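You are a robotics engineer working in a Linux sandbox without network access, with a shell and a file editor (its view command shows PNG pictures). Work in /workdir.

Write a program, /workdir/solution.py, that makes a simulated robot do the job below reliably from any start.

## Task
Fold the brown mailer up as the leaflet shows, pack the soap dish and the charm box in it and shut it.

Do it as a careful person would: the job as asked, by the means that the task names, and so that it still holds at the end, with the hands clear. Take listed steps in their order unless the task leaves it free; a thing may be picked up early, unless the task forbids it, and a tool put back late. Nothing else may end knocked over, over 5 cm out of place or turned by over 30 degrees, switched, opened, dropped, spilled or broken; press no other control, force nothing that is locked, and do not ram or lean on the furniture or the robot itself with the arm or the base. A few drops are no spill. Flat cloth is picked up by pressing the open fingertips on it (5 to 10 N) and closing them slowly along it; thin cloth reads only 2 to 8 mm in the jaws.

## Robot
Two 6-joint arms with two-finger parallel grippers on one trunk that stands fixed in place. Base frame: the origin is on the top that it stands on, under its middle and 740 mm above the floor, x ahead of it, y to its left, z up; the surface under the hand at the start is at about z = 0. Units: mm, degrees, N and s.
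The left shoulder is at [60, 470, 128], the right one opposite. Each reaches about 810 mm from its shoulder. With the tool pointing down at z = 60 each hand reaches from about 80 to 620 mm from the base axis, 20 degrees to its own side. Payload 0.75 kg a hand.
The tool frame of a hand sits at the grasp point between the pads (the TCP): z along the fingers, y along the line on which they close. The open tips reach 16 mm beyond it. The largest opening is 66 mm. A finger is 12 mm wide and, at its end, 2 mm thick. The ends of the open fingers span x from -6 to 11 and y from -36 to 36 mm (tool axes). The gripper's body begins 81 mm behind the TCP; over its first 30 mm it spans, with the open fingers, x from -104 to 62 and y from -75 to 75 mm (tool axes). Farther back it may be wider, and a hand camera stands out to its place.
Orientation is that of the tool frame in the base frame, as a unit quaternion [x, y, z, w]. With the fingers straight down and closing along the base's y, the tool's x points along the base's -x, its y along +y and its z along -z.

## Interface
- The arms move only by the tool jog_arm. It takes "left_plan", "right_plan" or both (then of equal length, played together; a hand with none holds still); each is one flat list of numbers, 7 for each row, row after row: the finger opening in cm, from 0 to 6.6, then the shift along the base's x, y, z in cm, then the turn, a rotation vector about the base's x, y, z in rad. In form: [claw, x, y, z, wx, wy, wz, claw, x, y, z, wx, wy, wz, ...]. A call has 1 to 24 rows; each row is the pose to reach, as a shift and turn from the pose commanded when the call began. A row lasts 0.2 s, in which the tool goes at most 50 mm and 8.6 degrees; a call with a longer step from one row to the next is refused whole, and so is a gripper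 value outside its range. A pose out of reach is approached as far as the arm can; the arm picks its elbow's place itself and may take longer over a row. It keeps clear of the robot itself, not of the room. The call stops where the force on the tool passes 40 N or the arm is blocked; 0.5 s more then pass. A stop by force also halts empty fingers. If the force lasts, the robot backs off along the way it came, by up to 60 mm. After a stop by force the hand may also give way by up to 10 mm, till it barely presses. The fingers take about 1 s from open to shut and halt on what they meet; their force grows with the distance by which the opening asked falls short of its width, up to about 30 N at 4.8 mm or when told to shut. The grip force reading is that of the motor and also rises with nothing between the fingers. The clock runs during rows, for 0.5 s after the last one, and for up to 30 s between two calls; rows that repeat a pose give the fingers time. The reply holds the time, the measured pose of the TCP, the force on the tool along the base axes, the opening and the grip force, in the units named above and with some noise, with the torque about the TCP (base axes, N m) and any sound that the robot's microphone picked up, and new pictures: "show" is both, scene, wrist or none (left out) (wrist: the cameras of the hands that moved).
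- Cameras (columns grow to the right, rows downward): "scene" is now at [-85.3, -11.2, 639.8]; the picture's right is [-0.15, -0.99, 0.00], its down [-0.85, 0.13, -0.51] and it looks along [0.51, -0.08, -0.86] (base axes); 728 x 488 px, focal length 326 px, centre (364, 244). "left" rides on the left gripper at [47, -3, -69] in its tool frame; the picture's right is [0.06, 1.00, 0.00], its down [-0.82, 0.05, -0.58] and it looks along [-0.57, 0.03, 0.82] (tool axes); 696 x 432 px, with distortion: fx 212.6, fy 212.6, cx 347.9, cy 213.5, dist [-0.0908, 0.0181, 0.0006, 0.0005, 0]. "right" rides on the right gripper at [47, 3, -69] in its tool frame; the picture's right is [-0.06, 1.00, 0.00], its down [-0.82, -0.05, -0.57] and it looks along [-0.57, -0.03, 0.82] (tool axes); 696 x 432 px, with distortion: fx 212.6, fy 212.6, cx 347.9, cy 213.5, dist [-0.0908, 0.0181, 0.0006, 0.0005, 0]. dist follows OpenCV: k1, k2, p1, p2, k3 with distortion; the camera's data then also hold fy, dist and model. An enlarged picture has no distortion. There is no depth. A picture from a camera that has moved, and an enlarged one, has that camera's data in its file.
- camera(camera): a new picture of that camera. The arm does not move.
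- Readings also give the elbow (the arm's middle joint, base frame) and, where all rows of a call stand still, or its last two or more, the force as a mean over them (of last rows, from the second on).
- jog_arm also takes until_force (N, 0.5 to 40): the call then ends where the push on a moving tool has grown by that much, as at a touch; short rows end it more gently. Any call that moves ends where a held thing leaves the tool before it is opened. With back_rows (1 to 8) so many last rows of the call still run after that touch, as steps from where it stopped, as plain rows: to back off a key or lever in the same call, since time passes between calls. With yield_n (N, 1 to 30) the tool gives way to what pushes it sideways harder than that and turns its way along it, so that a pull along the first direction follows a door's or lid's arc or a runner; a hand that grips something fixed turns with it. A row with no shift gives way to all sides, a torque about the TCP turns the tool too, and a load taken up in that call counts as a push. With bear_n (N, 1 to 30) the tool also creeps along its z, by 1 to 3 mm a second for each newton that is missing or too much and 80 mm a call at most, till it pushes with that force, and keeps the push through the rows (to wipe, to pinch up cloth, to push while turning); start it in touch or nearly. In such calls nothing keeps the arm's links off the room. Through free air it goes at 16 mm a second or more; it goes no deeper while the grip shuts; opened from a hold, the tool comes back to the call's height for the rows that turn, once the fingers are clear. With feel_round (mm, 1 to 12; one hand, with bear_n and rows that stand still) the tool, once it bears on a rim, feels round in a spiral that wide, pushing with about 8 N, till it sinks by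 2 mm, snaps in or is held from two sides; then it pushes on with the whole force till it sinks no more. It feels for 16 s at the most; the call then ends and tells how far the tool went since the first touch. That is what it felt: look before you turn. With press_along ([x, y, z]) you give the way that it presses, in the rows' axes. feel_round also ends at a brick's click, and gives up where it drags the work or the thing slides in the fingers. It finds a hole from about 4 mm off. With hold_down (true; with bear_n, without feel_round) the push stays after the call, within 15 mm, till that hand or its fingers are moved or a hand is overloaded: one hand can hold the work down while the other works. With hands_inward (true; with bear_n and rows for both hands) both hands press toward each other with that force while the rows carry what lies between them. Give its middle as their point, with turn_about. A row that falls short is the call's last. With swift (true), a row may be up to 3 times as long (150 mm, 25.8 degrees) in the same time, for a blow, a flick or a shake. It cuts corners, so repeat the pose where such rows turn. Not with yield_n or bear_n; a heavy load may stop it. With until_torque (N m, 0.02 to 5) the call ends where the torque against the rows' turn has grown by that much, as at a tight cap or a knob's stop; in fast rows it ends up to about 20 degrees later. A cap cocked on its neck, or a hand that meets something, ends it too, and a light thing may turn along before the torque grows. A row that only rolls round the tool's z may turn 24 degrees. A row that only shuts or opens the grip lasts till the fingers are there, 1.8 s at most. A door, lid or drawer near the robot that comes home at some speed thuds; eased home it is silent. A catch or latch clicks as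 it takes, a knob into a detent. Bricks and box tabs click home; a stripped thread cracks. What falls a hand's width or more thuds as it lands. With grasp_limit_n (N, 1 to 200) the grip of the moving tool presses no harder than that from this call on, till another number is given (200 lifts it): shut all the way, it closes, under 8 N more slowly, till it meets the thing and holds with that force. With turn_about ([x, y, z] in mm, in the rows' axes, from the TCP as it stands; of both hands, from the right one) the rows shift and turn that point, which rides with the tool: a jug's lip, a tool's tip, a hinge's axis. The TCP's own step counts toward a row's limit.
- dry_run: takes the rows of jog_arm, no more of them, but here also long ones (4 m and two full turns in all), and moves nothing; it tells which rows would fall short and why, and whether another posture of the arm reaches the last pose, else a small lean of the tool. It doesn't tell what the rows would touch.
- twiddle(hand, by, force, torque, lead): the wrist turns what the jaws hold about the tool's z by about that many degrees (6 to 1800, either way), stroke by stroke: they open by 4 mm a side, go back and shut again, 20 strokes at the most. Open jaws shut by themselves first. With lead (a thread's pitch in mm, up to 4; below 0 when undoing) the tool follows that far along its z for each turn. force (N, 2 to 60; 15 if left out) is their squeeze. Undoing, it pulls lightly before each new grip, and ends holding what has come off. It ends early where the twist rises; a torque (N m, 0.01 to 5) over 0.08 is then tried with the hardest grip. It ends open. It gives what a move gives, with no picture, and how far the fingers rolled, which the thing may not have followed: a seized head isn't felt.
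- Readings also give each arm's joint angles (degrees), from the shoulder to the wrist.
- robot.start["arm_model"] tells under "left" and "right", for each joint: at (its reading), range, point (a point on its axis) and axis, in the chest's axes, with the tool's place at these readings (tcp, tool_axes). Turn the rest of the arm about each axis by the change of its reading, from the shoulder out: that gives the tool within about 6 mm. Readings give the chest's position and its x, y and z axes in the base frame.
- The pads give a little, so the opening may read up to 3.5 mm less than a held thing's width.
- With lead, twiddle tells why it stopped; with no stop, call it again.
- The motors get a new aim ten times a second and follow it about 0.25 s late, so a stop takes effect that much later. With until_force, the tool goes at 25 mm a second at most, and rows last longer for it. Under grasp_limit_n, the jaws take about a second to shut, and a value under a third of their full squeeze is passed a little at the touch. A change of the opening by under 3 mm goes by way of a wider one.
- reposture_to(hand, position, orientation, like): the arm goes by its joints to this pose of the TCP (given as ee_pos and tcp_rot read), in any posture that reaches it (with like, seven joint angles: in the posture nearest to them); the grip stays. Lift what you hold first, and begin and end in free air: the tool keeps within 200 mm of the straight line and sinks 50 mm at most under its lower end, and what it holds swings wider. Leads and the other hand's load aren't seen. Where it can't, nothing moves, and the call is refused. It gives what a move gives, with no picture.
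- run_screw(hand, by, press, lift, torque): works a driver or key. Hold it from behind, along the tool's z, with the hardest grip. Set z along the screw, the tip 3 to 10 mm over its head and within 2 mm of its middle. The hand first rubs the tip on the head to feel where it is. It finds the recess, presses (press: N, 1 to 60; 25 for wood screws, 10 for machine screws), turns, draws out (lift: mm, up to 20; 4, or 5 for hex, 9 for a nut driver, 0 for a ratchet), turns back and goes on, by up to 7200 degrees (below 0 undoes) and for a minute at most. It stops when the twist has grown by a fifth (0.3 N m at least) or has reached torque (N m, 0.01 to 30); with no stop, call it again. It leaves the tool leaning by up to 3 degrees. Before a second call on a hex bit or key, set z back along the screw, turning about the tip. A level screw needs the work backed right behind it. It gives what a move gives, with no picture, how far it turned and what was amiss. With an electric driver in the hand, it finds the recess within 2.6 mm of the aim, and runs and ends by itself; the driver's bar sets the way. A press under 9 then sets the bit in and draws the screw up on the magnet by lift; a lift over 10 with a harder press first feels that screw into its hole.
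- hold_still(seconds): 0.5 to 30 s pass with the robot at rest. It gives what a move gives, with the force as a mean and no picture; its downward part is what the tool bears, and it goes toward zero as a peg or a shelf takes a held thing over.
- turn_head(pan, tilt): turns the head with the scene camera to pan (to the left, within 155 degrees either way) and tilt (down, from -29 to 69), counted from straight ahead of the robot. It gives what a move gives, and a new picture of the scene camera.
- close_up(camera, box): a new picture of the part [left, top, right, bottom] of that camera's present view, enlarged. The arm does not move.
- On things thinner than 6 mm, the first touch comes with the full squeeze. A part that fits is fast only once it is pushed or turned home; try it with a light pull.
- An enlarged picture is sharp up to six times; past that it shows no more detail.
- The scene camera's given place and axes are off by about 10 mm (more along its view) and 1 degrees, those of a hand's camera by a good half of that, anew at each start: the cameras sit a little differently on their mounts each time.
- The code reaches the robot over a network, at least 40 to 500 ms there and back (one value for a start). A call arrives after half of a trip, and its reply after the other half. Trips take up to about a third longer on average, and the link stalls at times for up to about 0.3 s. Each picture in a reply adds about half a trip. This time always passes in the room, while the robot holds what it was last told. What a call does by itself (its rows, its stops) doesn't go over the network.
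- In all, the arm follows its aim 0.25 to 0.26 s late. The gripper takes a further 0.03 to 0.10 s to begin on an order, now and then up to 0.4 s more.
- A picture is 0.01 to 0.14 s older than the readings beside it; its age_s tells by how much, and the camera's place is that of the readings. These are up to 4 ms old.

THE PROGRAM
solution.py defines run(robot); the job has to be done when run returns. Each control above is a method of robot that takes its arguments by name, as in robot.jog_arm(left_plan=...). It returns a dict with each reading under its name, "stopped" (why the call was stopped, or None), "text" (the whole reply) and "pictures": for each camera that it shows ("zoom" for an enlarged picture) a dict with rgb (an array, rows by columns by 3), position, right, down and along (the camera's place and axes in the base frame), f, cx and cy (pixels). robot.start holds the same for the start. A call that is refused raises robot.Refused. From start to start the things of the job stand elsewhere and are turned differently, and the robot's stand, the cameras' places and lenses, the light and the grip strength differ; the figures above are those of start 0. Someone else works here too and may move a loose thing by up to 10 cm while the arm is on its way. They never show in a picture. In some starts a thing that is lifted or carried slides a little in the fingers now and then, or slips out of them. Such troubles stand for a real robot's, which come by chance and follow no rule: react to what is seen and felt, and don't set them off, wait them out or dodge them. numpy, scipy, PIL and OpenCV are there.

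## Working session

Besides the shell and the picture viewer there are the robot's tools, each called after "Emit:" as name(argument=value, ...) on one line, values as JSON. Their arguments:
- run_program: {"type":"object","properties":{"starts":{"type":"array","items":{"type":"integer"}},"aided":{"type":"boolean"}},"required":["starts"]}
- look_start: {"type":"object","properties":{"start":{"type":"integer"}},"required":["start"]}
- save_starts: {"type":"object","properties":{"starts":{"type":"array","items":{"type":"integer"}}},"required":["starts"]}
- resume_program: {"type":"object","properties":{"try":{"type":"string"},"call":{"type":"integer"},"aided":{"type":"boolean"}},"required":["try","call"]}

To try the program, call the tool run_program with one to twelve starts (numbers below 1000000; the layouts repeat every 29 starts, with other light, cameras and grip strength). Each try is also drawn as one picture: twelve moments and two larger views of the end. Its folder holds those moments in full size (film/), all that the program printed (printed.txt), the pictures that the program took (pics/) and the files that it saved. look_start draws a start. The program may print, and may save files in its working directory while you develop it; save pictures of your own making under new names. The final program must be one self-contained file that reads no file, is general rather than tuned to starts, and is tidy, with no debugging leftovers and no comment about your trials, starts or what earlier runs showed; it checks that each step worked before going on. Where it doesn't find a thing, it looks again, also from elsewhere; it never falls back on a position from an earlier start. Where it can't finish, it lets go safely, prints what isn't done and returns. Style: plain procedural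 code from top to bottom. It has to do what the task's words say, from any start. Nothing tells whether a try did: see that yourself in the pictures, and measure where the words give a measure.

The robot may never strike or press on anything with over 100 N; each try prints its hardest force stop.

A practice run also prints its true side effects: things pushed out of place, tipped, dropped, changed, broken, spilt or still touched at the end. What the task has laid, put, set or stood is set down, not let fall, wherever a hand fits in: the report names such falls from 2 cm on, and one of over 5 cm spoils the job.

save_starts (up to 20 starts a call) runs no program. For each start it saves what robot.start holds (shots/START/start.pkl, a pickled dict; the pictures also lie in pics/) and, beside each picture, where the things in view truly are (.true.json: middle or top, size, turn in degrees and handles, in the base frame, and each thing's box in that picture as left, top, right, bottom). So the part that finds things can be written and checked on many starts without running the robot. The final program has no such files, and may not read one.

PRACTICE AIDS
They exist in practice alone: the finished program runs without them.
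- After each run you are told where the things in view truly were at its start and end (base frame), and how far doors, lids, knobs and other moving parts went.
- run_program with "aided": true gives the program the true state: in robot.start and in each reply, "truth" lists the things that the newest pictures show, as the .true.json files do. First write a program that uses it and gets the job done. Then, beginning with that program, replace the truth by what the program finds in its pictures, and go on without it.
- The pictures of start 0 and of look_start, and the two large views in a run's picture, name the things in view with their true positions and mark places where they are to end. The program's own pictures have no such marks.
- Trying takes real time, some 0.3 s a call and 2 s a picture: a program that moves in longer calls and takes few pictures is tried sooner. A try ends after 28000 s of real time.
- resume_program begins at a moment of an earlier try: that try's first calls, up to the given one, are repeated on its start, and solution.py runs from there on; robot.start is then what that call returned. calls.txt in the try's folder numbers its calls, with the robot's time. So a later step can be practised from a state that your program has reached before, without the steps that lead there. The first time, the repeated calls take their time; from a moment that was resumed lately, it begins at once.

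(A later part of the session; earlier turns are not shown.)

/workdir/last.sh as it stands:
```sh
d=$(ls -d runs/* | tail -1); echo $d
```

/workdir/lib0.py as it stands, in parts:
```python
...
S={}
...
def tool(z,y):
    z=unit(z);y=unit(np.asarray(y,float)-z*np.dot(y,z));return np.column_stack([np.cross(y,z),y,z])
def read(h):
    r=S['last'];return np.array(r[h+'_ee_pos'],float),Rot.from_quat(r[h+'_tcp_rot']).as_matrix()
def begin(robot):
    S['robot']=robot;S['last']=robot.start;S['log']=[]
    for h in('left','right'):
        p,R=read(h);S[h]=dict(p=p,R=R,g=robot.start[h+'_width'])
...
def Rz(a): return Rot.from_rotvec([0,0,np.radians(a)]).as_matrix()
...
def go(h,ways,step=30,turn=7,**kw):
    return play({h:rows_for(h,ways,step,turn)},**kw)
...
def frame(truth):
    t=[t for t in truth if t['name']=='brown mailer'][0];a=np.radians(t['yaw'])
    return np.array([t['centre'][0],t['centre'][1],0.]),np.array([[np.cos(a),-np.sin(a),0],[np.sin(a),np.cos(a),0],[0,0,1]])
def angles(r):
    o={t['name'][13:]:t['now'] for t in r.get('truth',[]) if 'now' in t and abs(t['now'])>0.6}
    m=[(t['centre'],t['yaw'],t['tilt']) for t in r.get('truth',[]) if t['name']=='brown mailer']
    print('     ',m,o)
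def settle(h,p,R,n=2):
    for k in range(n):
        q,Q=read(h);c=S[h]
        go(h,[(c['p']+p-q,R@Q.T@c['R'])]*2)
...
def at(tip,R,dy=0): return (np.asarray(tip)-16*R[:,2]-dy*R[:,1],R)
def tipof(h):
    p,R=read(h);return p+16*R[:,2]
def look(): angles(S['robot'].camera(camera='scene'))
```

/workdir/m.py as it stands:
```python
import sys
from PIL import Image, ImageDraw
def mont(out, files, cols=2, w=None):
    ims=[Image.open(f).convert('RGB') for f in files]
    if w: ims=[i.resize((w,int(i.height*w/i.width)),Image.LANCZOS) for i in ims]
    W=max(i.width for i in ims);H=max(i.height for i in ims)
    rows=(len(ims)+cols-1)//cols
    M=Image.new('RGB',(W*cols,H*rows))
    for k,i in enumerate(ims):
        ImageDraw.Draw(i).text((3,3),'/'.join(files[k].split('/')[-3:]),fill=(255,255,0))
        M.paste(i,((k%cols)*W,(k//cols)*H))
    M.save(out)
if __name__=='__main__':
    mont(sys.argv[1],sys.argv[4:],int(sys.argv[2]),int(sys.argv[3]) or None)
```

Emit:
run_program(starts=[2], aided=true)

```text
start 2: the program ran to its end; ended at 67 s after 26 calls; force stops 0; side effects: mailer is still touched; picture: runs/013_start2/film.png
truly, at the start (base frame, mm): brown mailer middle [176.0, -4.0, 2.0], turned 75.0 degrees; soap dish middle [63.0, 269.0, 9.0], turned -146.0 degrees; brown mailer inside top [173.0, -3.0, 3.0], turned 75.0 degrees; charm box middle [185.0, -298.0, 9.0], turned 166.0 degrees; brown mailer right front ear middle [287.0, 80.0, 2.0], turned to -0.0 degrees (shut 90.0, open 0.0); brown mailer right inner wall middle [224.0, 173.0, 2.0], turned to 0.0 degrees (shut 90.0, open 0.0); brown mailer left front ear middle [230.0, -132.0, 2.0], turned to -0.0 degrees (shut 90.0, open 0.0); brown mailer right wall top middle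 [216.0, 141.0, 2.0], turned to 0.0 degrees (shut 90.0, open 0.0); brown mailer right outer wall middle [207.0, 110.0, 2.0], turned to -0.0 degrees (shut 90.0, open 0.0); brown mailer front wall middle [259.0, -27.0, 2.0], turned to 0.0 degrees (shut 90.0, open 0.0); brown mailer left outer wall middle [146.0, -118.0, 2.0], turned to -0.0 degrees (shut 90.0, open 0.0); brown mailer left wall top middle [137.0, -150.0, 2.0], turned to 0.0 degrees (shut 90.0, open 0.0); brown mailer left inner wall middle [129.0, -181.0, 2.0], turned to 0.0 degrees (shut 90.0, open 0.0); brown mailer right back ear middle [123.0, 124.0, 2.0], turned to 0.0 degrees (shut 90.0, open 0.0); brown mailer back wall middle [93.0, 18.0, 2.0], turned to -0.0 degrees (shut 90.0, open 0.0); brown mailer left back ear middle [66.0, -88.0, 2.0], turned to 0.0 degrees (shut 90.0, open 0.0)
truly, at the end (base frame, mm): brown mailer middle [178.0, -1.0, 2.0], turned 75.0 degrees; soap dish middle [63.0, 269.0, 9.0], turned -146.0 degrees; brown mailer inside top [174.0, 0.0, 3.0], turned 75.0 degrees; charm box middle [185.0, -298.0, 9.0], turned 166.0 degrees; brown mailer left outer wall middle [147.0, -115.0, 2.0], turned to 0.0 degrees (shut 90.0, open 0.0); brown mailer right outer wall middle [208.0, 113.0, 2.0], turned to 0.9 degrees (shut 90.0, open 0.0); brown mailer right wall top middle [217.0, 145.0, 2.0], turned to -0.7 degrees (shut 90.0, open 0.0); brown mailer left wall top middle [138.0, -146.0, 2.0], turned to -0.0 degrees (shut 90.0, open 0.0); brown mailer right inner wall middle [225.0, 176.0, 2.0], turned to -0.3 degrees (shut 90.0, open 0.0); brown mailer left front ear middle [231.0, -129.0, 2.0], turned to 0.0 degrees (shut 90.0, open 0.0); brown mailer left back ear middle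 [67.0, -85.0, 2.0], turned to 0.0 degrees (shut 90.0, open 0.0); brown mailer right back ear middle [124.0, 127.0, 2.0], turned to -0.0 degrees (shut 90.0, open 0.0); brown mailer right front ear middle [288.0, 83.0, 2.0], turned to -0.0 degrees (shut 90.0, open 0.0); brown mailer left inner wall middle [130.0, -177.0, 2.0], turned to -0.0 degrees (shut 90.0, open 0.0); brown mailer front wall middle [260.0, -23.0, 2.0], turned to 0.0 degrees (shut 90.0, open 0.0); brown mailer back wall middle [94.0, 22.0, 2.0], turned to 0.0 degrees (shut 90.0, open 0.0)
truly, parts that move: brown mailer right front ear turns from 90 (shut) to 0 (open) degrees: -0 at the start, -0 to -0 on the way, -0 at the end; brown mailer right inner wall turns from 90 (shut) to 0 (open) degrees: 0 at the start, -0.3 to 0 on the way, -0.3 at the end; brown mailer left front ear turns from 90 (shut) to 0 (open) degrees: -0 at the start, -0 to -0 on the way, 0 at the end; brown mailer right wall top turns from 90 (shut) to 0 (open) degrees: 0 at the start, -0.7 to 0 on the way, -0.7 at the end; brown mailer right outer wall turns from 90 (shut) to 0 (open) degrees: -0 at the start, -0 to 0.9 on the way, 0.9 at the end; brown mailer front wall turns from 90 (shut) to 0 (open) degrees: 0 at the start, 0 to 0 on the way, 0 at the end; brown mailer left outer wall turns from 90 (shut) to 0 (open) degrees: -0 at the start, -0 to -0 on the way, 0 at the end; brown mailer left wall top turns from 90 (shut) to 0 (open) degrees: 0 at the start, 0 to 0 on the way, -0 at the end
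STOPPED stopped in row 7 (left hand): the force on the tool changed by as much as was asked; the c
 left t 11.8 p [226.1 182.5  25.5] err [0. 0. 0.] rerr [0. 0. 0.] F [0.0, 1.1, 4.4] w 66.2
[220.9  -0.5   1.6]
cmd (201, 0) tip [211.1  -0.8   1.7] F [9.  6.  9.7]
cmd (180, 46) tip [183.1   0.3  43.1] F [ 0.8 -0.3 -0.6]
      [([177.0, -1.0, 2.0], 75.0, 0)] {'right wall top': -0.7, 'right outer wall': 0.9}
cmd (225, 45) tip [222.5  -0.5  45.6] F [-1.2 -1.8 -0.1]
      [([177.0, -1.0, 2.0], 75.0, 0)] {'right wall top': -0.7, 'right outer wall': 0.9}
cmd (125, 20) tip [128.2  -0.7  19.6] F [1.2 0.5 0.1]
      [([177.0, -1.0, 2.0], 75.0, 0)] {'right outer wall': 0.9, 'right wall top': -0.7}
cmd (170, 20) tip [167.8  -0.4  17.1] F [-1.3 -1.3 -0.7]
      [([177.0, -1.0, 2.0], 75.0, 0)] {'right wall top': -0.7, 'right outer wall': 0.9}
cmd (88, 40) tip [92.6 -2.  38.5] F [1.8 1.5 0.4]
      [([178.0, -1.0, 2.0], 75.0, 0)] {'right outer wall': 0.9, 'right wall top': -0.7}
cmd (150, 40) tip [148.5  -0.6  36.9] F [-2.  -1.6 -0.4]
      [([178.0, -1.0, 2.0], 75.0, 0)] {'right outer wall': 0.9, 'right wall top': -0.7}
cmd (70, 40) tip [74.6 -1.5 38.9] F [2.3 0.8 0.3]
      [([178.0, -1.0, 2.0], 75.0, 0)] {'right outer wall': 0.9, 'right wall top': -0.7}
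cmd (150, 40) tip [147.7   0.1  37.9] F [-1.6 -0.4 -0.9]
      [([178.0, -1.0, 2.0], 75.0, 0)] {'right outer wall': 0.9, 'right wall top': -0.7}
cmd (55, 35) tip [58.8 -2.7 33.6] F [2.2 1.8 0.3]
      [([178.0, -1.0, 2.0], 75.0, 0)] {'right outer wall': 0.9, 'right wall top': -0.7}
cmd (150, 40) tip [147.7   1.   36.4] F [-2.  -1.1 -1.1]
      [([178.0, -1.0, 2.0], 75.0, 0)] {'right outer wall': 0.9, 'right wall top': -0.7}
      [([178.0, -1.0, 2.0], 75.0, 0)] {'right outer wall': 0.9, 'right wall top': -0.7}
 right t 54.3 p [158.4 -74.4  21.4] err [1.7 1.7 8.1] rerr [ 1.3 -1.3 -0.2] F [-2.2, -3.2, 15.4] w 0.0
```

```bash
cd /workdir; d=$(./last.sh); cut -c1-330 $d/printed.txt|head -8
```

```text
STOPPED stopped in row 7 (left hand): the force on the tool changed by as much as was asked; the c
 left t 11.8 p [226.1 182.5  25.5] err [0. 0. 0.] rerr [0. 0. 0.] F [0.0, 1.1, 4.4] w 66.2
[220.9  -0.5   1.6]
cmd (201, 0) tip [211.1  -0.8   1.7] F [9.  6.  9.7]
cmd (180, 46) tip [183.1   0.3  43.1] F [ 0.8 -0.3 -0.6]
      [([177.0, -1.0, 2.0], 75.0, 0)] {'right wall top': -0.7, 'right outer wall': 0.9}
cmd (225, 45) tip [222.5  -0.5  45.6] F [-1.2 -1.8 -0.1]
      [([177.0, -1.0, 2.0], 75.0, 0)] {'right wall top': -0.7, 'right outer wall': 0.9}
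```

```bash
cd /workdir; cat runs/013*/calls.txt | head -12; cat > e.py <<'E'
def run(robot):
    begin(robot)
    c0,M=np.array([177.,-1,0]),Rz(75)
    L=lambda h:M.T@(tipof(h)+33*read(h)[1][:,1]-c0)
    for k in range(7):
        r=robot.close_up(camera='left',box=[380,150,480,215])
        r=go('left',[(S['left']['p']+M@[-.3,0,3],None)],show='scene');print(L('left'),M.T@r['left_wrist_force']);angles(r)
E
cat lib0.py e.py > solution.py
```

```text
1 2.7 s jog_arm
2 4.0 s jog_arm
3 5.7 s jog_arm
4 8.2 s jog_arm
5 9.7 s jog_arm
6 11.8 s jog_arm
7 13.6 s jog_arm
8 16.6 s jog_arm
9 19.3 s jog_arm
10 19.8 s camera
11 25.7 s jog_arm
12 26.8 s jog_arm
```

Emit:
resume_program(try="013_start2", call=7, aided=true)

```text
start 2: the program ran to its end; ended at 26 s after 14 calls; force stops 0; side effects: mailer is still touched; mailer right inner is still touched; picture: runs/014_start2/film.png
truly, at the start (base frame, mm): brown mailer middle [176.0, -4.0, 2.0], turned 75.0 degrees; soap dish middle [63.0, 269.0, 9.0], turned -146.0 degrees; brown mailer inside top [173.0, -3.0, 3.0], turned 75.0 degrees; charm box middle [185.0, -298.0, 9.0], turned 166.0 degrees; brown mailer right front ear middle [287.0, 80.0, 2.0], turned to -0.0 degrees (shut 90.0, open 0.0); brown mailer right inner wall middle [224.0, 173.0, 2.0], turned to 0.0 degrees (shut 90.0, open 0.0); brown mailer left front ear middle [230.0, -132.0, 2.0], turned to -0.0 degrees (shut 90.0, open 0.0); brown mailer right wall top middle [216.0, 141.0, 2.0], turned to 0.0 degrees (shut 90.0, open 0.0); brown mailer right outer wall middle [207.0, 110.0, 2.0], turned to -0.0 degrees (shut 90.0, open 0.0); brown mailer front wall middle [259.0, -27.0, 2.0], turned to 0.0 degrees (shut 90.0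, open 0.0); brown mailer left outer wall middle [146.0, -118.0, 2.0], turned to -0.0 degrees (shut 90.0, open 0.0); brown mailer left wall top middle [137.0, -150.0, 2.0], turned to 0.0 degrees (shut 90.0, open 0.0); brown mailer left inner wall middle [129.0, -181.0, 2.0], turned to 0.0 degrees (shut 90.0, open 0.0); brown mailer right back ear middle [123.0, 124.0, 2.0], turned to 0.0 degrees (shut 90.0, open 0.0); brown mailer back wall middle [93.0, 18.0, 2.0], turned to -0.0 degrees (shut 90.0, open 0.0); brown mailer left back ear middle [66.0, -88.0, 2.0], turned to 0.0 degrees (shut 90.0, open 0.0)
truly, at the end (base frame, mm): brown mailer middle [177.0, -1.0, 2.0], turned 75.0 degrees; soap dish middle [63.0, 269.0, 9.0], turned -146.0 degrees; brown mailer inside top [174.0, 0.0, 3.0], turned 75.0 degrees; charm box middle [185.0, -298.0, 9.0], turned 166.0 degrees; brown mailer right inner wall middle [225.0, 175.0, 9.0], turned to 3.3 degrees (shut 90.0, open 0.0); brown mailer left outer wall middle [147.0, -115.0, 2.0], turned to 0.0 degrees (shut 90.0, open 0.0); brown mailer right wall top middle [217.0, 144.0, 4.0], turned to 3.6 degrees (shut 90.0, open 0.0); brown mailer right outer wall middle [208.0, 112.0, 3.0], turned to 2.2 degrees (shut 90.0, open 0.0); brown mailer left wall top middle [138.0, -147.0, 2.0], turned to -0.0 degrees (shut 90.0, open 0.0); brown mailer left front ear middle [231.0, -130.0, 2.0], turned to 0.0 degrees (shut 90.0, open 0.0); brown mailer left back ear middle [67.0, -86.0, 2.0], turned to 0.0 degrees (shut 90.0, open 0.0); brown mailer left inner wall middle [130.0, -178.0, 2.0], turned to -0.0 degrees (shut 90.0, open 0.0); brown mailer front wall middle [260.0, -24.0, 2.0], turned to 0.0 degrees (shut 90.0, open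 0.0); brown mailer right front ear middle [288.0, 83.0, 2.0], turned to -0.0 degrees (shut 90.0, open 0.0); brown mailer right back ear middle [124.0, 127.0, 2.0], turned to -0.0 degrees (shut 90.0, open 0.0); brown mailer back wall middle [94.0, 21.0, 2.0], turned to 0.0 degrees (shut 90.0, open 0.0)
truly, parts that move: brown mailer right front ear turns from 90 (shut) to 0 (open) degrees: -0 at the start, -0 to -0 on the way, -0 at the end; brown mailer right inner wall turns from 90 (shut) to 0 (open) degrees: 0 at the start, 0 to 3.3 on the way, 3.3 at the end; brown mailer left front ear turns from 90 (shut) to 0 (open) degrees: -0 at the start, -0 to -0 on the way, 0 at the end; brown mailer right wall top turns from 90 (shut) to 0 (open) degrees: 0 at the start, 0 to 3.6 on the way, 3.6 at the end; brown mailer right outer wall turns from 90 (shut) to 0 (open) degrees: -0 at the start, -0 to 2.2 on the way, 2.2 at the end; brown mailer front wall turns from 90 (shut) to 0 (open) degrees: 0 at the start, 0 to 0 on the way, 0 at the end; brown mailer left outer wall turns from 90 (shut) to 0 (open) degrees: -0 at the start, -0 to -0 on the way, 0 at the end; brown mailer left wall top turns from 90 (shut) to 0 (open) degrees: 0 at the start, 0 to 0 on the way, -0 at the end
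[208.   -1.2   1.8] [6.8 3.3 1.5]
      [([177.0, -1.0, 2.0], 75.0, 0)] {}
[208.2  -1.4   2.4] [ 5.1  0.1 -0.7]
      [([177.0, -1.0, 2.0], 75.0, 0)] {}
[208.2  -1.    3.7] [ 5.4 -0.6 -2. ]
      [([177.0, -1.0, 2.0], 75.0, 0)] {'right outer wall': 0.9}
[208.3  -1.3   5. ] [ 6.2 -0.7 -0.7]
      [([177.0, -1.0, 2.0], 75.0, 0)] {'right outer wall': 1.5}
[208.1  -1.2   7.2] [ 6.6 -0.4 -2. ]
      [([177.0, -1.0, 2.0], 75.0, 0)] {'right wall top': 0.7, 'right outer wall': 1.9}
[208.   -1.   10.1] [ 6.3 -1.1 -2.9]
      [([177.0, -1.0, 2.0], 75.0, 0)] {'right inner wall': 1.7, 'right wall top': 2.0, 'right outer wall': 2.1}
[207.6  -1.1  13.5] [ 7.4  0.2 -1.1]
      [([177.0, -1.0, 2.0], 75.0, 0)] {'right inner wall': 3.3, 'right wall top': 3.5, 'right outer wall': 2.2}
```

```bash
cd /workdir; d=$(./last.sh); python3 m.py v/a.png 3 460 $(ls $d/pics/*_zoom.png | head -6)
```

```text
(no output)
```

View /workdir/v/a.png

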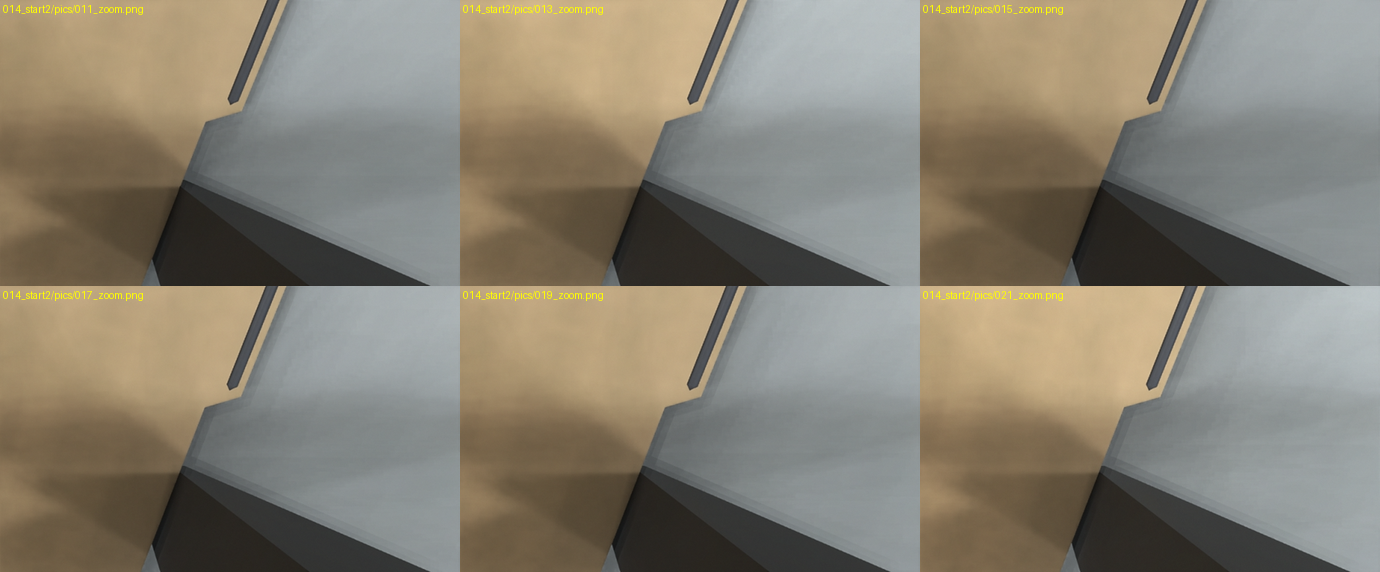

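```bash
cd /workdir; cat > e.py <<'E'
def run(robot):
    begin(robot)
    c0,M=np.array([177.,-1,0]),Rz(75)
    L=lambda h:M.T@(tipof(h)+33*read(h)[1][:,1]-c0)
    p0=S['left']['p'];t0=np.array([201,0,0])
    def mv(*pts,step=6,**k):
        r=go('left',[(p0+M@[x-t0[0],0,z],None) for x,z in pts],step=step,**k);print('cmd',pts[-1],'tip',L('left'),'F',M.T@r['left_wrist_force']);return r
    angles(mv((200,14),step=1,show='scene'))
    angles(mv((197,28),step=2,show='scene'))
    angles(mv((190,42),step=2,show='scene'))
    angles(mv((178,56),step=2,show='scene'))
    mv((225,55));look()
    angles(mv((225,8),(160,8),(125,20),show='scene'))
    mv((170,20));look()
    angles(mv((88,40),show='scene'))
    mv((150,40));look()
    angles(mv((70,40),show='scene'))
    mv((150,40));look()
    robot.hold_still(seconds=10);look()
E
cat lib0.py e.py > solution.py
```

```text
(no output)
```

Emit:
resume_program(try="013_start2", call=7, aided=true)

```text
start 2: the program ran to its end; ended at 67 s after 18 calls; force stops 0; side effects: mailer is still touched; picture: runs/015_start2/film.png
truly, at the start (base frame, mm): brown mailer middle [176.0, -4.0, 2.0], turned 75.0 degrees; soap dish middle [63.0, 269.0, 9.0], turned -146.0 degrees; brown mailer inside top [173.0, -3.0, 3.0], turned 75.0 degrees; charm box middle [185.0, -298.0, 9.0], turned 166.0 degrees; brown mailer right front ear middle [287.0, 80.0, 2.0], turned to -0.0 degrees (shut 90.0, open 0.0); brown mailer right inner wall middle [224.0, 173.0, 2.0], turned to 0.0 degrees (shut 90.0, open 0.0); brown mailer left front ear middle [230.0, -132.0, 2.0], turned to -0.0 degrees (shut 90.0, open 0.0); brown mailer right wall top middle [216.0, 141.0, 2.0], turned to 0.0 degrees (shut 90.0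, open 0.0); brown mailer right outer wall middle [207.0, 110.0, 2.0], turned to -0.0 degrees (shut 90.0, open 0.0); brown mailer front wall middle [259.0, -27.0, 2.0], turned to 0.0 degrees (shut 90.0, open 0.0); brown mailer left outer wall middle [146.0, -118.0, 2.0], turned to -0.0 degrees (shut 90.0, open 0.0); brown mailer left wall top middle [137.0, -150.0, 2.0], turned to 0.0 degrees (shut 90.0, open 0.0); brown mailer left inner wall middle [129.0, -181.0, 2.0], turned to 0.0 degrees (shut 90.0, open 0.0); brown mailer right back ear middle [123.0, 124.0, 2.0], turned to 0.0 degrees (shut 90.0, open 0.0); brown mailer back wall middle [93.0, 18.0, 2.0], turned to -0.0 degrees (shut 90.0, open 0.0); brown mailer left back ear middle [66.0, -88.0, 2.0], turned to 0.0 degrees (shut 90.0, open 0.0)
truly, at the end (base frame, mm): brown mailer middle [178.0, -1.0, 2.0], turned 75.0 degrees; soap dish middle [63.0, 269.0, 9.0], turned -146.0 degrees; brown mailer inside top [174.0, 0.0, 3.0], turned 75.0 degrees; charm box middle [185.0, -298.0, 9.0], turned 166.0 degrees; brown mailer left outer wall middle [147.0, -115.0, 2.0], turned to 0.0 degrees (shut 90.0, open 0.0); brown mailer right outer wall middle [208.0, 113.0, 2.0], turned to 0.8 degrees (shut 90.0, open 0.0); brown mailer right wall top middle [217.0, 145.0, 2.0], turned to -0.4 degrees (shut 90.0, open 0.0); brown mailer left wall top middle [138.0, -146.0, 2.0], turned to -0.0 degrees (shut 90.0, open 0.0); brown mailer right inner wall middle [225.0, 176.0, 2.0], turned to -0.3 degrees (shut 90.0, open 0.0); brown mailer left front ear middle [231.0, -129.0, 2.0], turned to 0.0 degrees (shut 90.0, open 0.0); brown mailer left back ear middle [67.0, -85.0, 2.0], turned to 0.0 degrees (shut 90.0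, open 0.0); brown mailer right back ear middle [124.0, 127.0, 2.0], turned to -0.0 degrees (shut 90.0, open 0.0); brown mailer right front ear middle [288.0, 83.0, 2.0], turned to -0.0 degrees (shut 90.0, open 0.0); brown mailer left inner wall middle [130.0, -178.0, 2.0], turned to -0.0 degrees (shut 90.0, open 0.0); brown mailer front wall middle [260.0, -23.0, 2.0], turned to 0.0 degrees (shut 90.0, open 0.0); brown mailer back wall middle [94.0, 22.0, 2.0], turned to 0.0 degrees (shut 90.0, open 0.0)
truly, parts that move: brown mailer right front ear turns from 90 (shut) to 0 (open) degrees: -0 at the start, -0 to -0 on the way, -0 at the end; brown mailer right inner wall turns from 90 (shut) to 0 (open) degrees: 0 at the start, -0.3 to 6.1 on the way, -0.3 at the end; brown mailer left front ear turns from 90 (shut) to 0 (open) degrees: -0 at the start, -0 to -0 on the way, 0 at the end; brown mailer right wall top turns from 90 (shut) to 0 (open) degrees: 0 at the start, -0.4 to 6.4 on the way, -0.4 at the end; brown mailer right outer wall turns from 90 (shut) to 0 (open) degrees: -0 at the start, -0 to 3 on the way, 0.8 at the end; brown mailer front wall turns from 90 (shut) to 0 (open) degrees: 0 at the start, 0 to 0 on the way, 0 at the end; brown mailer left outer wall turns from 90 (shut) to 0 (open) degrees: -0 at the start, -0 to -0 on the way, 0 at the end; brown mailer left wall top turns from 90 (shut) to 0 (open) degrees: 0 at the start, 0 to 0 on the way, -0 at the end
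cmd (200, 14) tip [208.3  -1.1   7.9] F [ 4.8  0.2 -1.1]
      [([177.0, -1.0, 2.0], 75.0, 0)] {'right inner wall': 0.7, 'right wall top': 1.0, 'right outer wall': 2.0}
cmd (197, 28) tip [206.4  -0.9  21.2] F [ 5.9 -0.6 -0.1]
      [([177.0, -1.0, 2.0], 75.0, 0)] {'right inner wall': 6.1, 'right wall top': 6.4, 'right outer wall': 3.0}
cmd (190, 42) tip [191.1   0.7  38. ] F [-0.1 -1.1 -1.3]
      [([177.0, -1.0, 2.0], 75.0, 0)] {'right outer wall': 0.8}
cmd (178, 56) tip [178.8  -0.6  51.7] F [ 0.5 -0.4 -1.4]
      [([177.0, -1.0, 2.0], 75.0, 0)] {'right outer wall': 0.8}
cmd (225, 55) tip [218.4  -1.2  54.2] F [-1.1 -1.  -0.7]
      [([177.0, -1.0, 2.0], 75.0, 0)] {'right outer wall': 0.8}
cmd (125, 20) tip [125.2  -2.9  21.1] F [0.8 0.7 0. ]
      [([177.0, -1.0, 2.0], 75.0, 0)] {'right outer wall': 0.8}
cmd (170, 20) tip [164.4   0.3  19. ] F [-0.9  0.3 -1.1]
      [([177.0, -1.0, 2.0], 75.0, 0)] {'right outer wall': 0.8}
cmd (88, 40) tip [88.6 -1.8 40.8] F [1.3 0.6 0.3]
      [([177.0, -1.0, 2.0], 75.0, 0)] {'right outer wall': 0.8}
cmd (150, 40) tip [145.2  -0.3  37.5] F [-1.3 -1.1 -0.4]
      [([177.0, -1.0, 2.0], 75.0, 0)] {'right outer wall': 0.8}
cmd (70, 40) tip [70.6 -1.  39.4] F [ 2.2  0.3 -0.9]
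      [([177.0, -1.0, 2.0], 75.0, 0)] {'right outer wall': 0.8}
cmd (150, 40) tip [146.6   0.2  36.2] F [-2.1 -1.4 -0.6]
      [([177.0, -1.0, 2.0], 75.0, 0)] {'right outer wall': 0.8}
      [([178.0, -1.0, 2.0], 75.0, 0)] {'right outer wall': 0.8}
```

```bash
cd /workdir; d=$(./last.sh); head -5 $d/printed.txt
```

```text
cmd (200, 14) tip [208.3  -1.1   7.9] F [ 4.8  0.2 -1.1]
      [([177.0, -1.0, 2.0], 75.0, 0)] {'right inner wall': 0.7, 'right wall top': 1.0, 'right outer wall': 2.0}
cmd (197, 28) tip [206.4  -0.9  21.2] F [ 5.9 -0.6 -0.1]
      [([177.0, -1.0, 2.0], 75.0, 0)] {'right inner wall': 6.1, 'right wall top': 6.4, 'right outer wall': 3.0}
cmd (190, 42) tip [191.1   0.7  38. ] F [-0.1 -1.1 -1.3]
```

```bash
cd /workdir; cat >> lib0.py <<'E'
def ang(r,*names):
    o={t['name'][13:]:t['now'] for t in r.get('truth',[]) if 'now' in t}
    return [o.get(n) for n in names]
E
cat > e.py <<'E'
def run(robot):
    begin(robot)
    c0,M=frame(robot.start['truth'])
    W=lambda x,y,z:c0+M@[x,y,z]
    Rr=M@tool([.35,-.1,-1],[1,0,0])
    L=lambda h:M.T@(tipof(h)+33*read(h)[1][:,1]-c0)
    go('right',[(*at(W(0,35,60),Rr),0),at(W(0,35,15),Rr)])
    go('right',[at(W(0,35,-2),Rr)],step=5)
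    r=go('right',[(None,None)]*8,bear_n=20,hold_down=True,press_along=[0,0,-1])
    for al,D in((15,14),(35,14),(35,24),(5,24),(45,24),(15,24)):
        Rl=M@tool([0,np.tan(np.radians(al)),-1],[0,-1,0])
        c0,M=frame(robot.camera(camera='scene')['truth']);print('TRIAL',al,D,c0)
        go('left',[(*at(W(30,-128,60),Rl,33),66),at(W(30,-126,20),Rl,33)])
        settle('left',*at(W(30,-123,10),Rl,33),1)
        r=go('left',[(S['left']['p']-[0,0,40],None)],step=4,until_force=5)
        p0=S['left']['p'];t0=L('left');print(t0,r['left_wrist_force'])
        def mv(*pts,step=6,**k):
            return go('left',[(p0+M@[0,y-t0[1],z],None) for y,z in pts],step=step,**k)
        for th in(0,10,20,30,40,50):
            a=np.radians(th);Rr_=59.5
            r=mv((-56.5-Rr_*np.cos(a)+D,Rr_*np.sin(a)+(5 if th else 1)),step=3,show='scene')
            w=ang(r,'front wall')[0];print('  ',th,L('left'),M.T@r['left_wrist_force'],w)
            if th>10 and w is not None and w<3:break
        p=L('left');r=mv((-130,p[2]+3),show='scene');print('  rest',ang(r,'front wall'))
        if ang(r,'front wall')[0]>0.3:
            mv((-130,65),(-105,65),(-112,-6),(-110,30),step=15)
E
cat lib0.py e.py > solution.py
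```

```text
(no output)
```

Emit:
run_program(starts=[7], aided=true)

```text
start 7: the program ran to its end; ended at 116 s after 61 calls; force stops 0; side effects: mailer is still touched; picture: runs/016_start7/film.png
truly, at the start (base frame, mm): brown mailer middle [118.0, -41.0, 2.0], turned 92.0 degrees; soap dish middle [221.0, 286.0, 9.0], turned -80.0 degrees; brown mailer inside top [114.0, -41.0, 3.0], turned 92.0 degrees; charm box middle [30.0, -337.0, 9.0], turned -8.0 degrees; brown mailer right front ear middle [199.0, 71.0, 2.0], turned to -0.0 degrees (shut 90.0, open 0.0); brown mailer front wall middle [204.0, -39.0, 2.0], turned to 0.0 degrees (shut 90.0, open 0.0); brown mailer left front ear middle [206.0, -149.0, 2.0], turned to -0.0 degrees (shut 90.0, open 0.0); brown mailer right outer wall middle [115.0, 77.0, 2.0], turned to -0.0 degrees (shut 90.0, open 0.0); brown mailer right wall top middle [114.0, 109.0, 2.0], turned to 0.0 degrees (shut 90.0, open 0.0); brown mailer right inner wall middle [113.0, 142.0, 2.0], turned to 0.0 degrees (shut 90.0, open 0.0); brown mailer left inner wall middle [124.0, -224.0, 2.0], turned to 0.0 degrees (shut 90.0, open 0.0); brown mailer left outer wall middle [122.0, -159.0, 2.0], turned to -0.0 degrees (shut 90.0, open 0.0); brown mailer left wall top middle [123.0, -192.0, 2.0], turned to 0.0 degrees (shut 90.0, open 0.0); brown mailer right back ear middle [30.0, 66.0, 2.0], turned to 0.0 degrees (shut 90.0, open 0.0); brown mailer back wall middle [32.0, -44.0, 2.0], turned to -0.0 degrees (shut 90.0, open 0.0); brown mailer left back ear middle [37.0, -154.0, 2.0], turned to 0.0 degrees (shut 90.0, open 0.0)
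truly, at the end (base frame, mm): brown mailer middle [109.0, -22.0, 2.0], turned 98.0 degrees; soap dish middle [221.0, 286.0, 9.0], turned -80.0 degrees; brown mailer inside top [105.0, -23.0, 3.0], turned 98.0 degrees; charm box middle [30.0, -337.0, 9.0], turned -8.0 degrees; brown mailer back wall middle [24.0, -34.0, 2.0], turned to 0.0 degrees (shut 90.0, open 0.0); brown mailer front wall middle [194.0, -10.0, 3.0], turned to 2.0 degrees (shut 90.0, open 0.0); brown mailer right front ear middle [178.0, 98.0, 3.0], turned to 0.0 degrees (shut 90.0, open 0.0); brown mailer left back ear middle [40.0, -142.0, 2.0], turned to 0.1 degrees (shut 90.0, open 0.0); brown mailer right back ear middle [10.0, 75.0, 2.0], turned to 0.1 degrees (shut 90.0, open 0.0); brown mailer right outer wall middle [93.0, 95.0, 2.0], turned to 0.1 degrees (shut 90.0, open 0.0); brown mailer left outer wall middle [125.0, -139.0, 2.0], turned to 0.1 degrees (shut 90.0, open 0.0); brown mailer lid middle [-60.0, -45.0, 2.0], turned to 0.2 degrees (shut 90.0, open 0.0); brown mailer left front ear middle [208.0, -119.0, 3.0], turned to 0.0 degrees (shut 90.0, open 0.0); brown mailer right wall top middle [88.0, 127.0, 2.0], turned to -0.1 degrees (shut 90.0, open 0.0); brown mailer left wall top middle [130.0, -171.0, 2.0], turned to -0.1 degrees (shut 90.0, open 0.0); brown mailer left lid wing middle [-47.0, -143.0, 2.0], turned to 0.1 degrees (shut 90.0, open 0.0)
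truly, parts that move: brown mailer right front ear turns from 90 (shut) to 0 (open) degrees: -0 at the start, -0 to -0 on the way, 0 at the end; brown mailer front wall turns from 90 (shut) to 0 (open) degrees: 0 at the start, -0.1 to 15.9 on the way, 2 at the end; brown mailer left front ear turns from 90 (shut) to 0 (open) degrees: -0 at the start, -0 to -0 on the way, 0 at the end; brown mailer right outer wall turns from 90 (shut) to 0 (open) degrees: -0 at the start, -0 to 1.4 on the way, 0.1 at the end; brown mailer right wall top turns from 90 (shut) to 0 (open) degrees: 0 at the start, -0.1 to 0 on the way, -0.1 at the end; brown mailer right inner wall turns from 90 (shut) to 0 (open) degrees: 0 at the start, 0 to 0 on the way, -0 at the end; brown mailer left inner wall turns from 90 (shut) to 0 (open) degrees: 0 at the start, 0 to 0 on the way, -0 at the end; brown mailer left outer wall turns from 90 (shut) to 0 (open) degrees: -0 at the start, -0 to 1.5 on the way, 0.1 at the end
TRIAL 15 14 [118. -33.   0.]
STOPPED stopped in row 5 (left hand): the force on the tool changed by as much as was asked; the c
[  29.6 -121.3   -0.7] [-0.9, 1.3, 2.3]
   0 [  30.3 -116.1   -0.7] [-3.6 -4.4  2.8] -0.0
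   10 [  32.9 -101.4    3.7] [ 0.   0.1 -1.5] 1.2
   20 [  33.7 -100.4   13.8] [-0.8 -1.3 -1.2] 1.2
  rest [1.2]
TRIAL 35 14 [117. -31.   0.]
STOPPED stopped in row 6 (left hand): the force on the tool changed by as much as was asked; the c
[  30.3 -123.7   -2.1] [-0.7, 0.3, 1.8]
   0 [  32.4 -115.    -2. ] [-1.1 -5.1  4.6] 1.2
   10 [  32.5 -101.1    3.7] [-1.3 -0.3 -0.6] 1.1
   20 [ 33.2 -99.7  13.2] [-1.4 -1.3 -1.2] 1.1
  rest [1.1]
TRIAL 35 24 [116. -30.   0.]
STOPPED stopped in row 6 (left hand): the force on the tool changed by as much as was asked; the c
[  30.8 -125.    -2.1] [-1.4, 0.9, 1.2]
   0 [  33.2 -115.4   -2. ] [-4.  -8.3  1.6] 1.0
   10 [  35.8 -113.8    4. ] [-2.7 -7.2 -2. ] 3.9
   20 [  38.1 -111.9   12.1] [-0.5 -7.  -2.4] 5.2
   30 [  38.1 -110.5   22.7] [-1.4 -7.2 -2.1] 6.7
   40 [  38.2 -108.9   31. ] [ 0.7 -8.1 -0.7] 9.6
   50 [  37.9 -106.3   40.3] [ -0.5 -10.2  -0.8] 14.4
  rest [-0.1]
TRIAL 5 24 [114. -28.   0.]
STOPPED stopped in row 5 (left hand): the force on the tool changed by as much as was asked; the c
[  29.4 -122.8    0.1] [-0.4, 0.7, 1.5]
   0 [  30.6 -115.3   -0.1] [-4.  -7.4  0.9] -0.0
   10 [  35.8 -112.9    6.5] [-1.6 -5.2 -2.7] 2.8
   20 [ 33.5 -91.2  15.7] [ 0.2 -0.5 -1. ] 0.5
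  rest [0.5]
TRIAL 45 24 [111. -24.   0.]
STOPPED stopped in row 6 (left hand): the force on the tool changed by as much as was asked; the c
[  29.7 -122.9   -2.7] [-1.5, 0.3, 1.8]
   0 [  30.7 -114.5   -2.5] [-4.1 -6.7  2.8] 0.5
   10 [  32.1 -114.     5. ] [-3.6 -8.1 -1.2] 4.2
   20 [  33.2 -112.6   15. ] [-3.6 -7.7 -2. ] 5.8
   30 [  33.3 -111.1   23.4] [-1.8 -8.7 -2. ] 7.4
   40 [  33.3 -109.1   33.6] [-2.1 -9.2 -1.4] 11.4
   50 [  33.5 -106.6   40.6] [ -3.5 -10.9  -0.5] 15.9
  rest [0.3]
TRIAL 15 24 [110. -23.   0.]
STOPPED stopped in row 5 (left hand): the force on the tool changed by as much as was asked; the c
[  30.7 -124.2   -0.9] [-1.1, 0.5, 2.4]
   0 [  31.  -115.9   -0.8] [-4.6 -6.5  0.4] 0.3
   10 [ 33.3 -91.9   6.3] [-0.6  1.4 -1.3] 2.8
   20 [ 35.2 -88.8  14.3] [ 0.2  0.4 -1. ] 2.8
  rest [2.8]
```

```bash
cd /workdir; d=$(./last.sh); grep -v STOPPED $d/printed.txt | head -14
```

```text
TRIAL 15 14 [118. -33.   0.]
[  29.6 -121.3   -0.7] [-0.9, 1.3, 2.3]
   0 [  30.3 -116.1   -0.7] [-3.6 -4.4  2.8] -0.0
   10 [  32.9 -101.4    3.7] [ 0.   0.1 -1.5] 1.2
   20 [  33.7 -100.4   13.8] [-0.8 -1.3 -1.2] 1.2
  rest [1.2]
TRIAL 35 14 [117. -31.   0.]
[  30.3 -123.7   -2.1] [-0.7, 0.3, 1.8]
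   0 [  32.4 -115.    -2. ] [-1.1 -5.1  4.6] 1.2
   10 [  32.5 -101.1    3.7] [-1.3 -0.3 -0.6] 1.1
   20 [ 33.2 -99.7  13.2] [-1.4 -1.3 -1.2] 1.1
  rest [1.1]
TRIAL 35 24 [116. -30.   0.]
[  30.8 -125.    -2.1] [-1.4, 0.9, 1.2]
```

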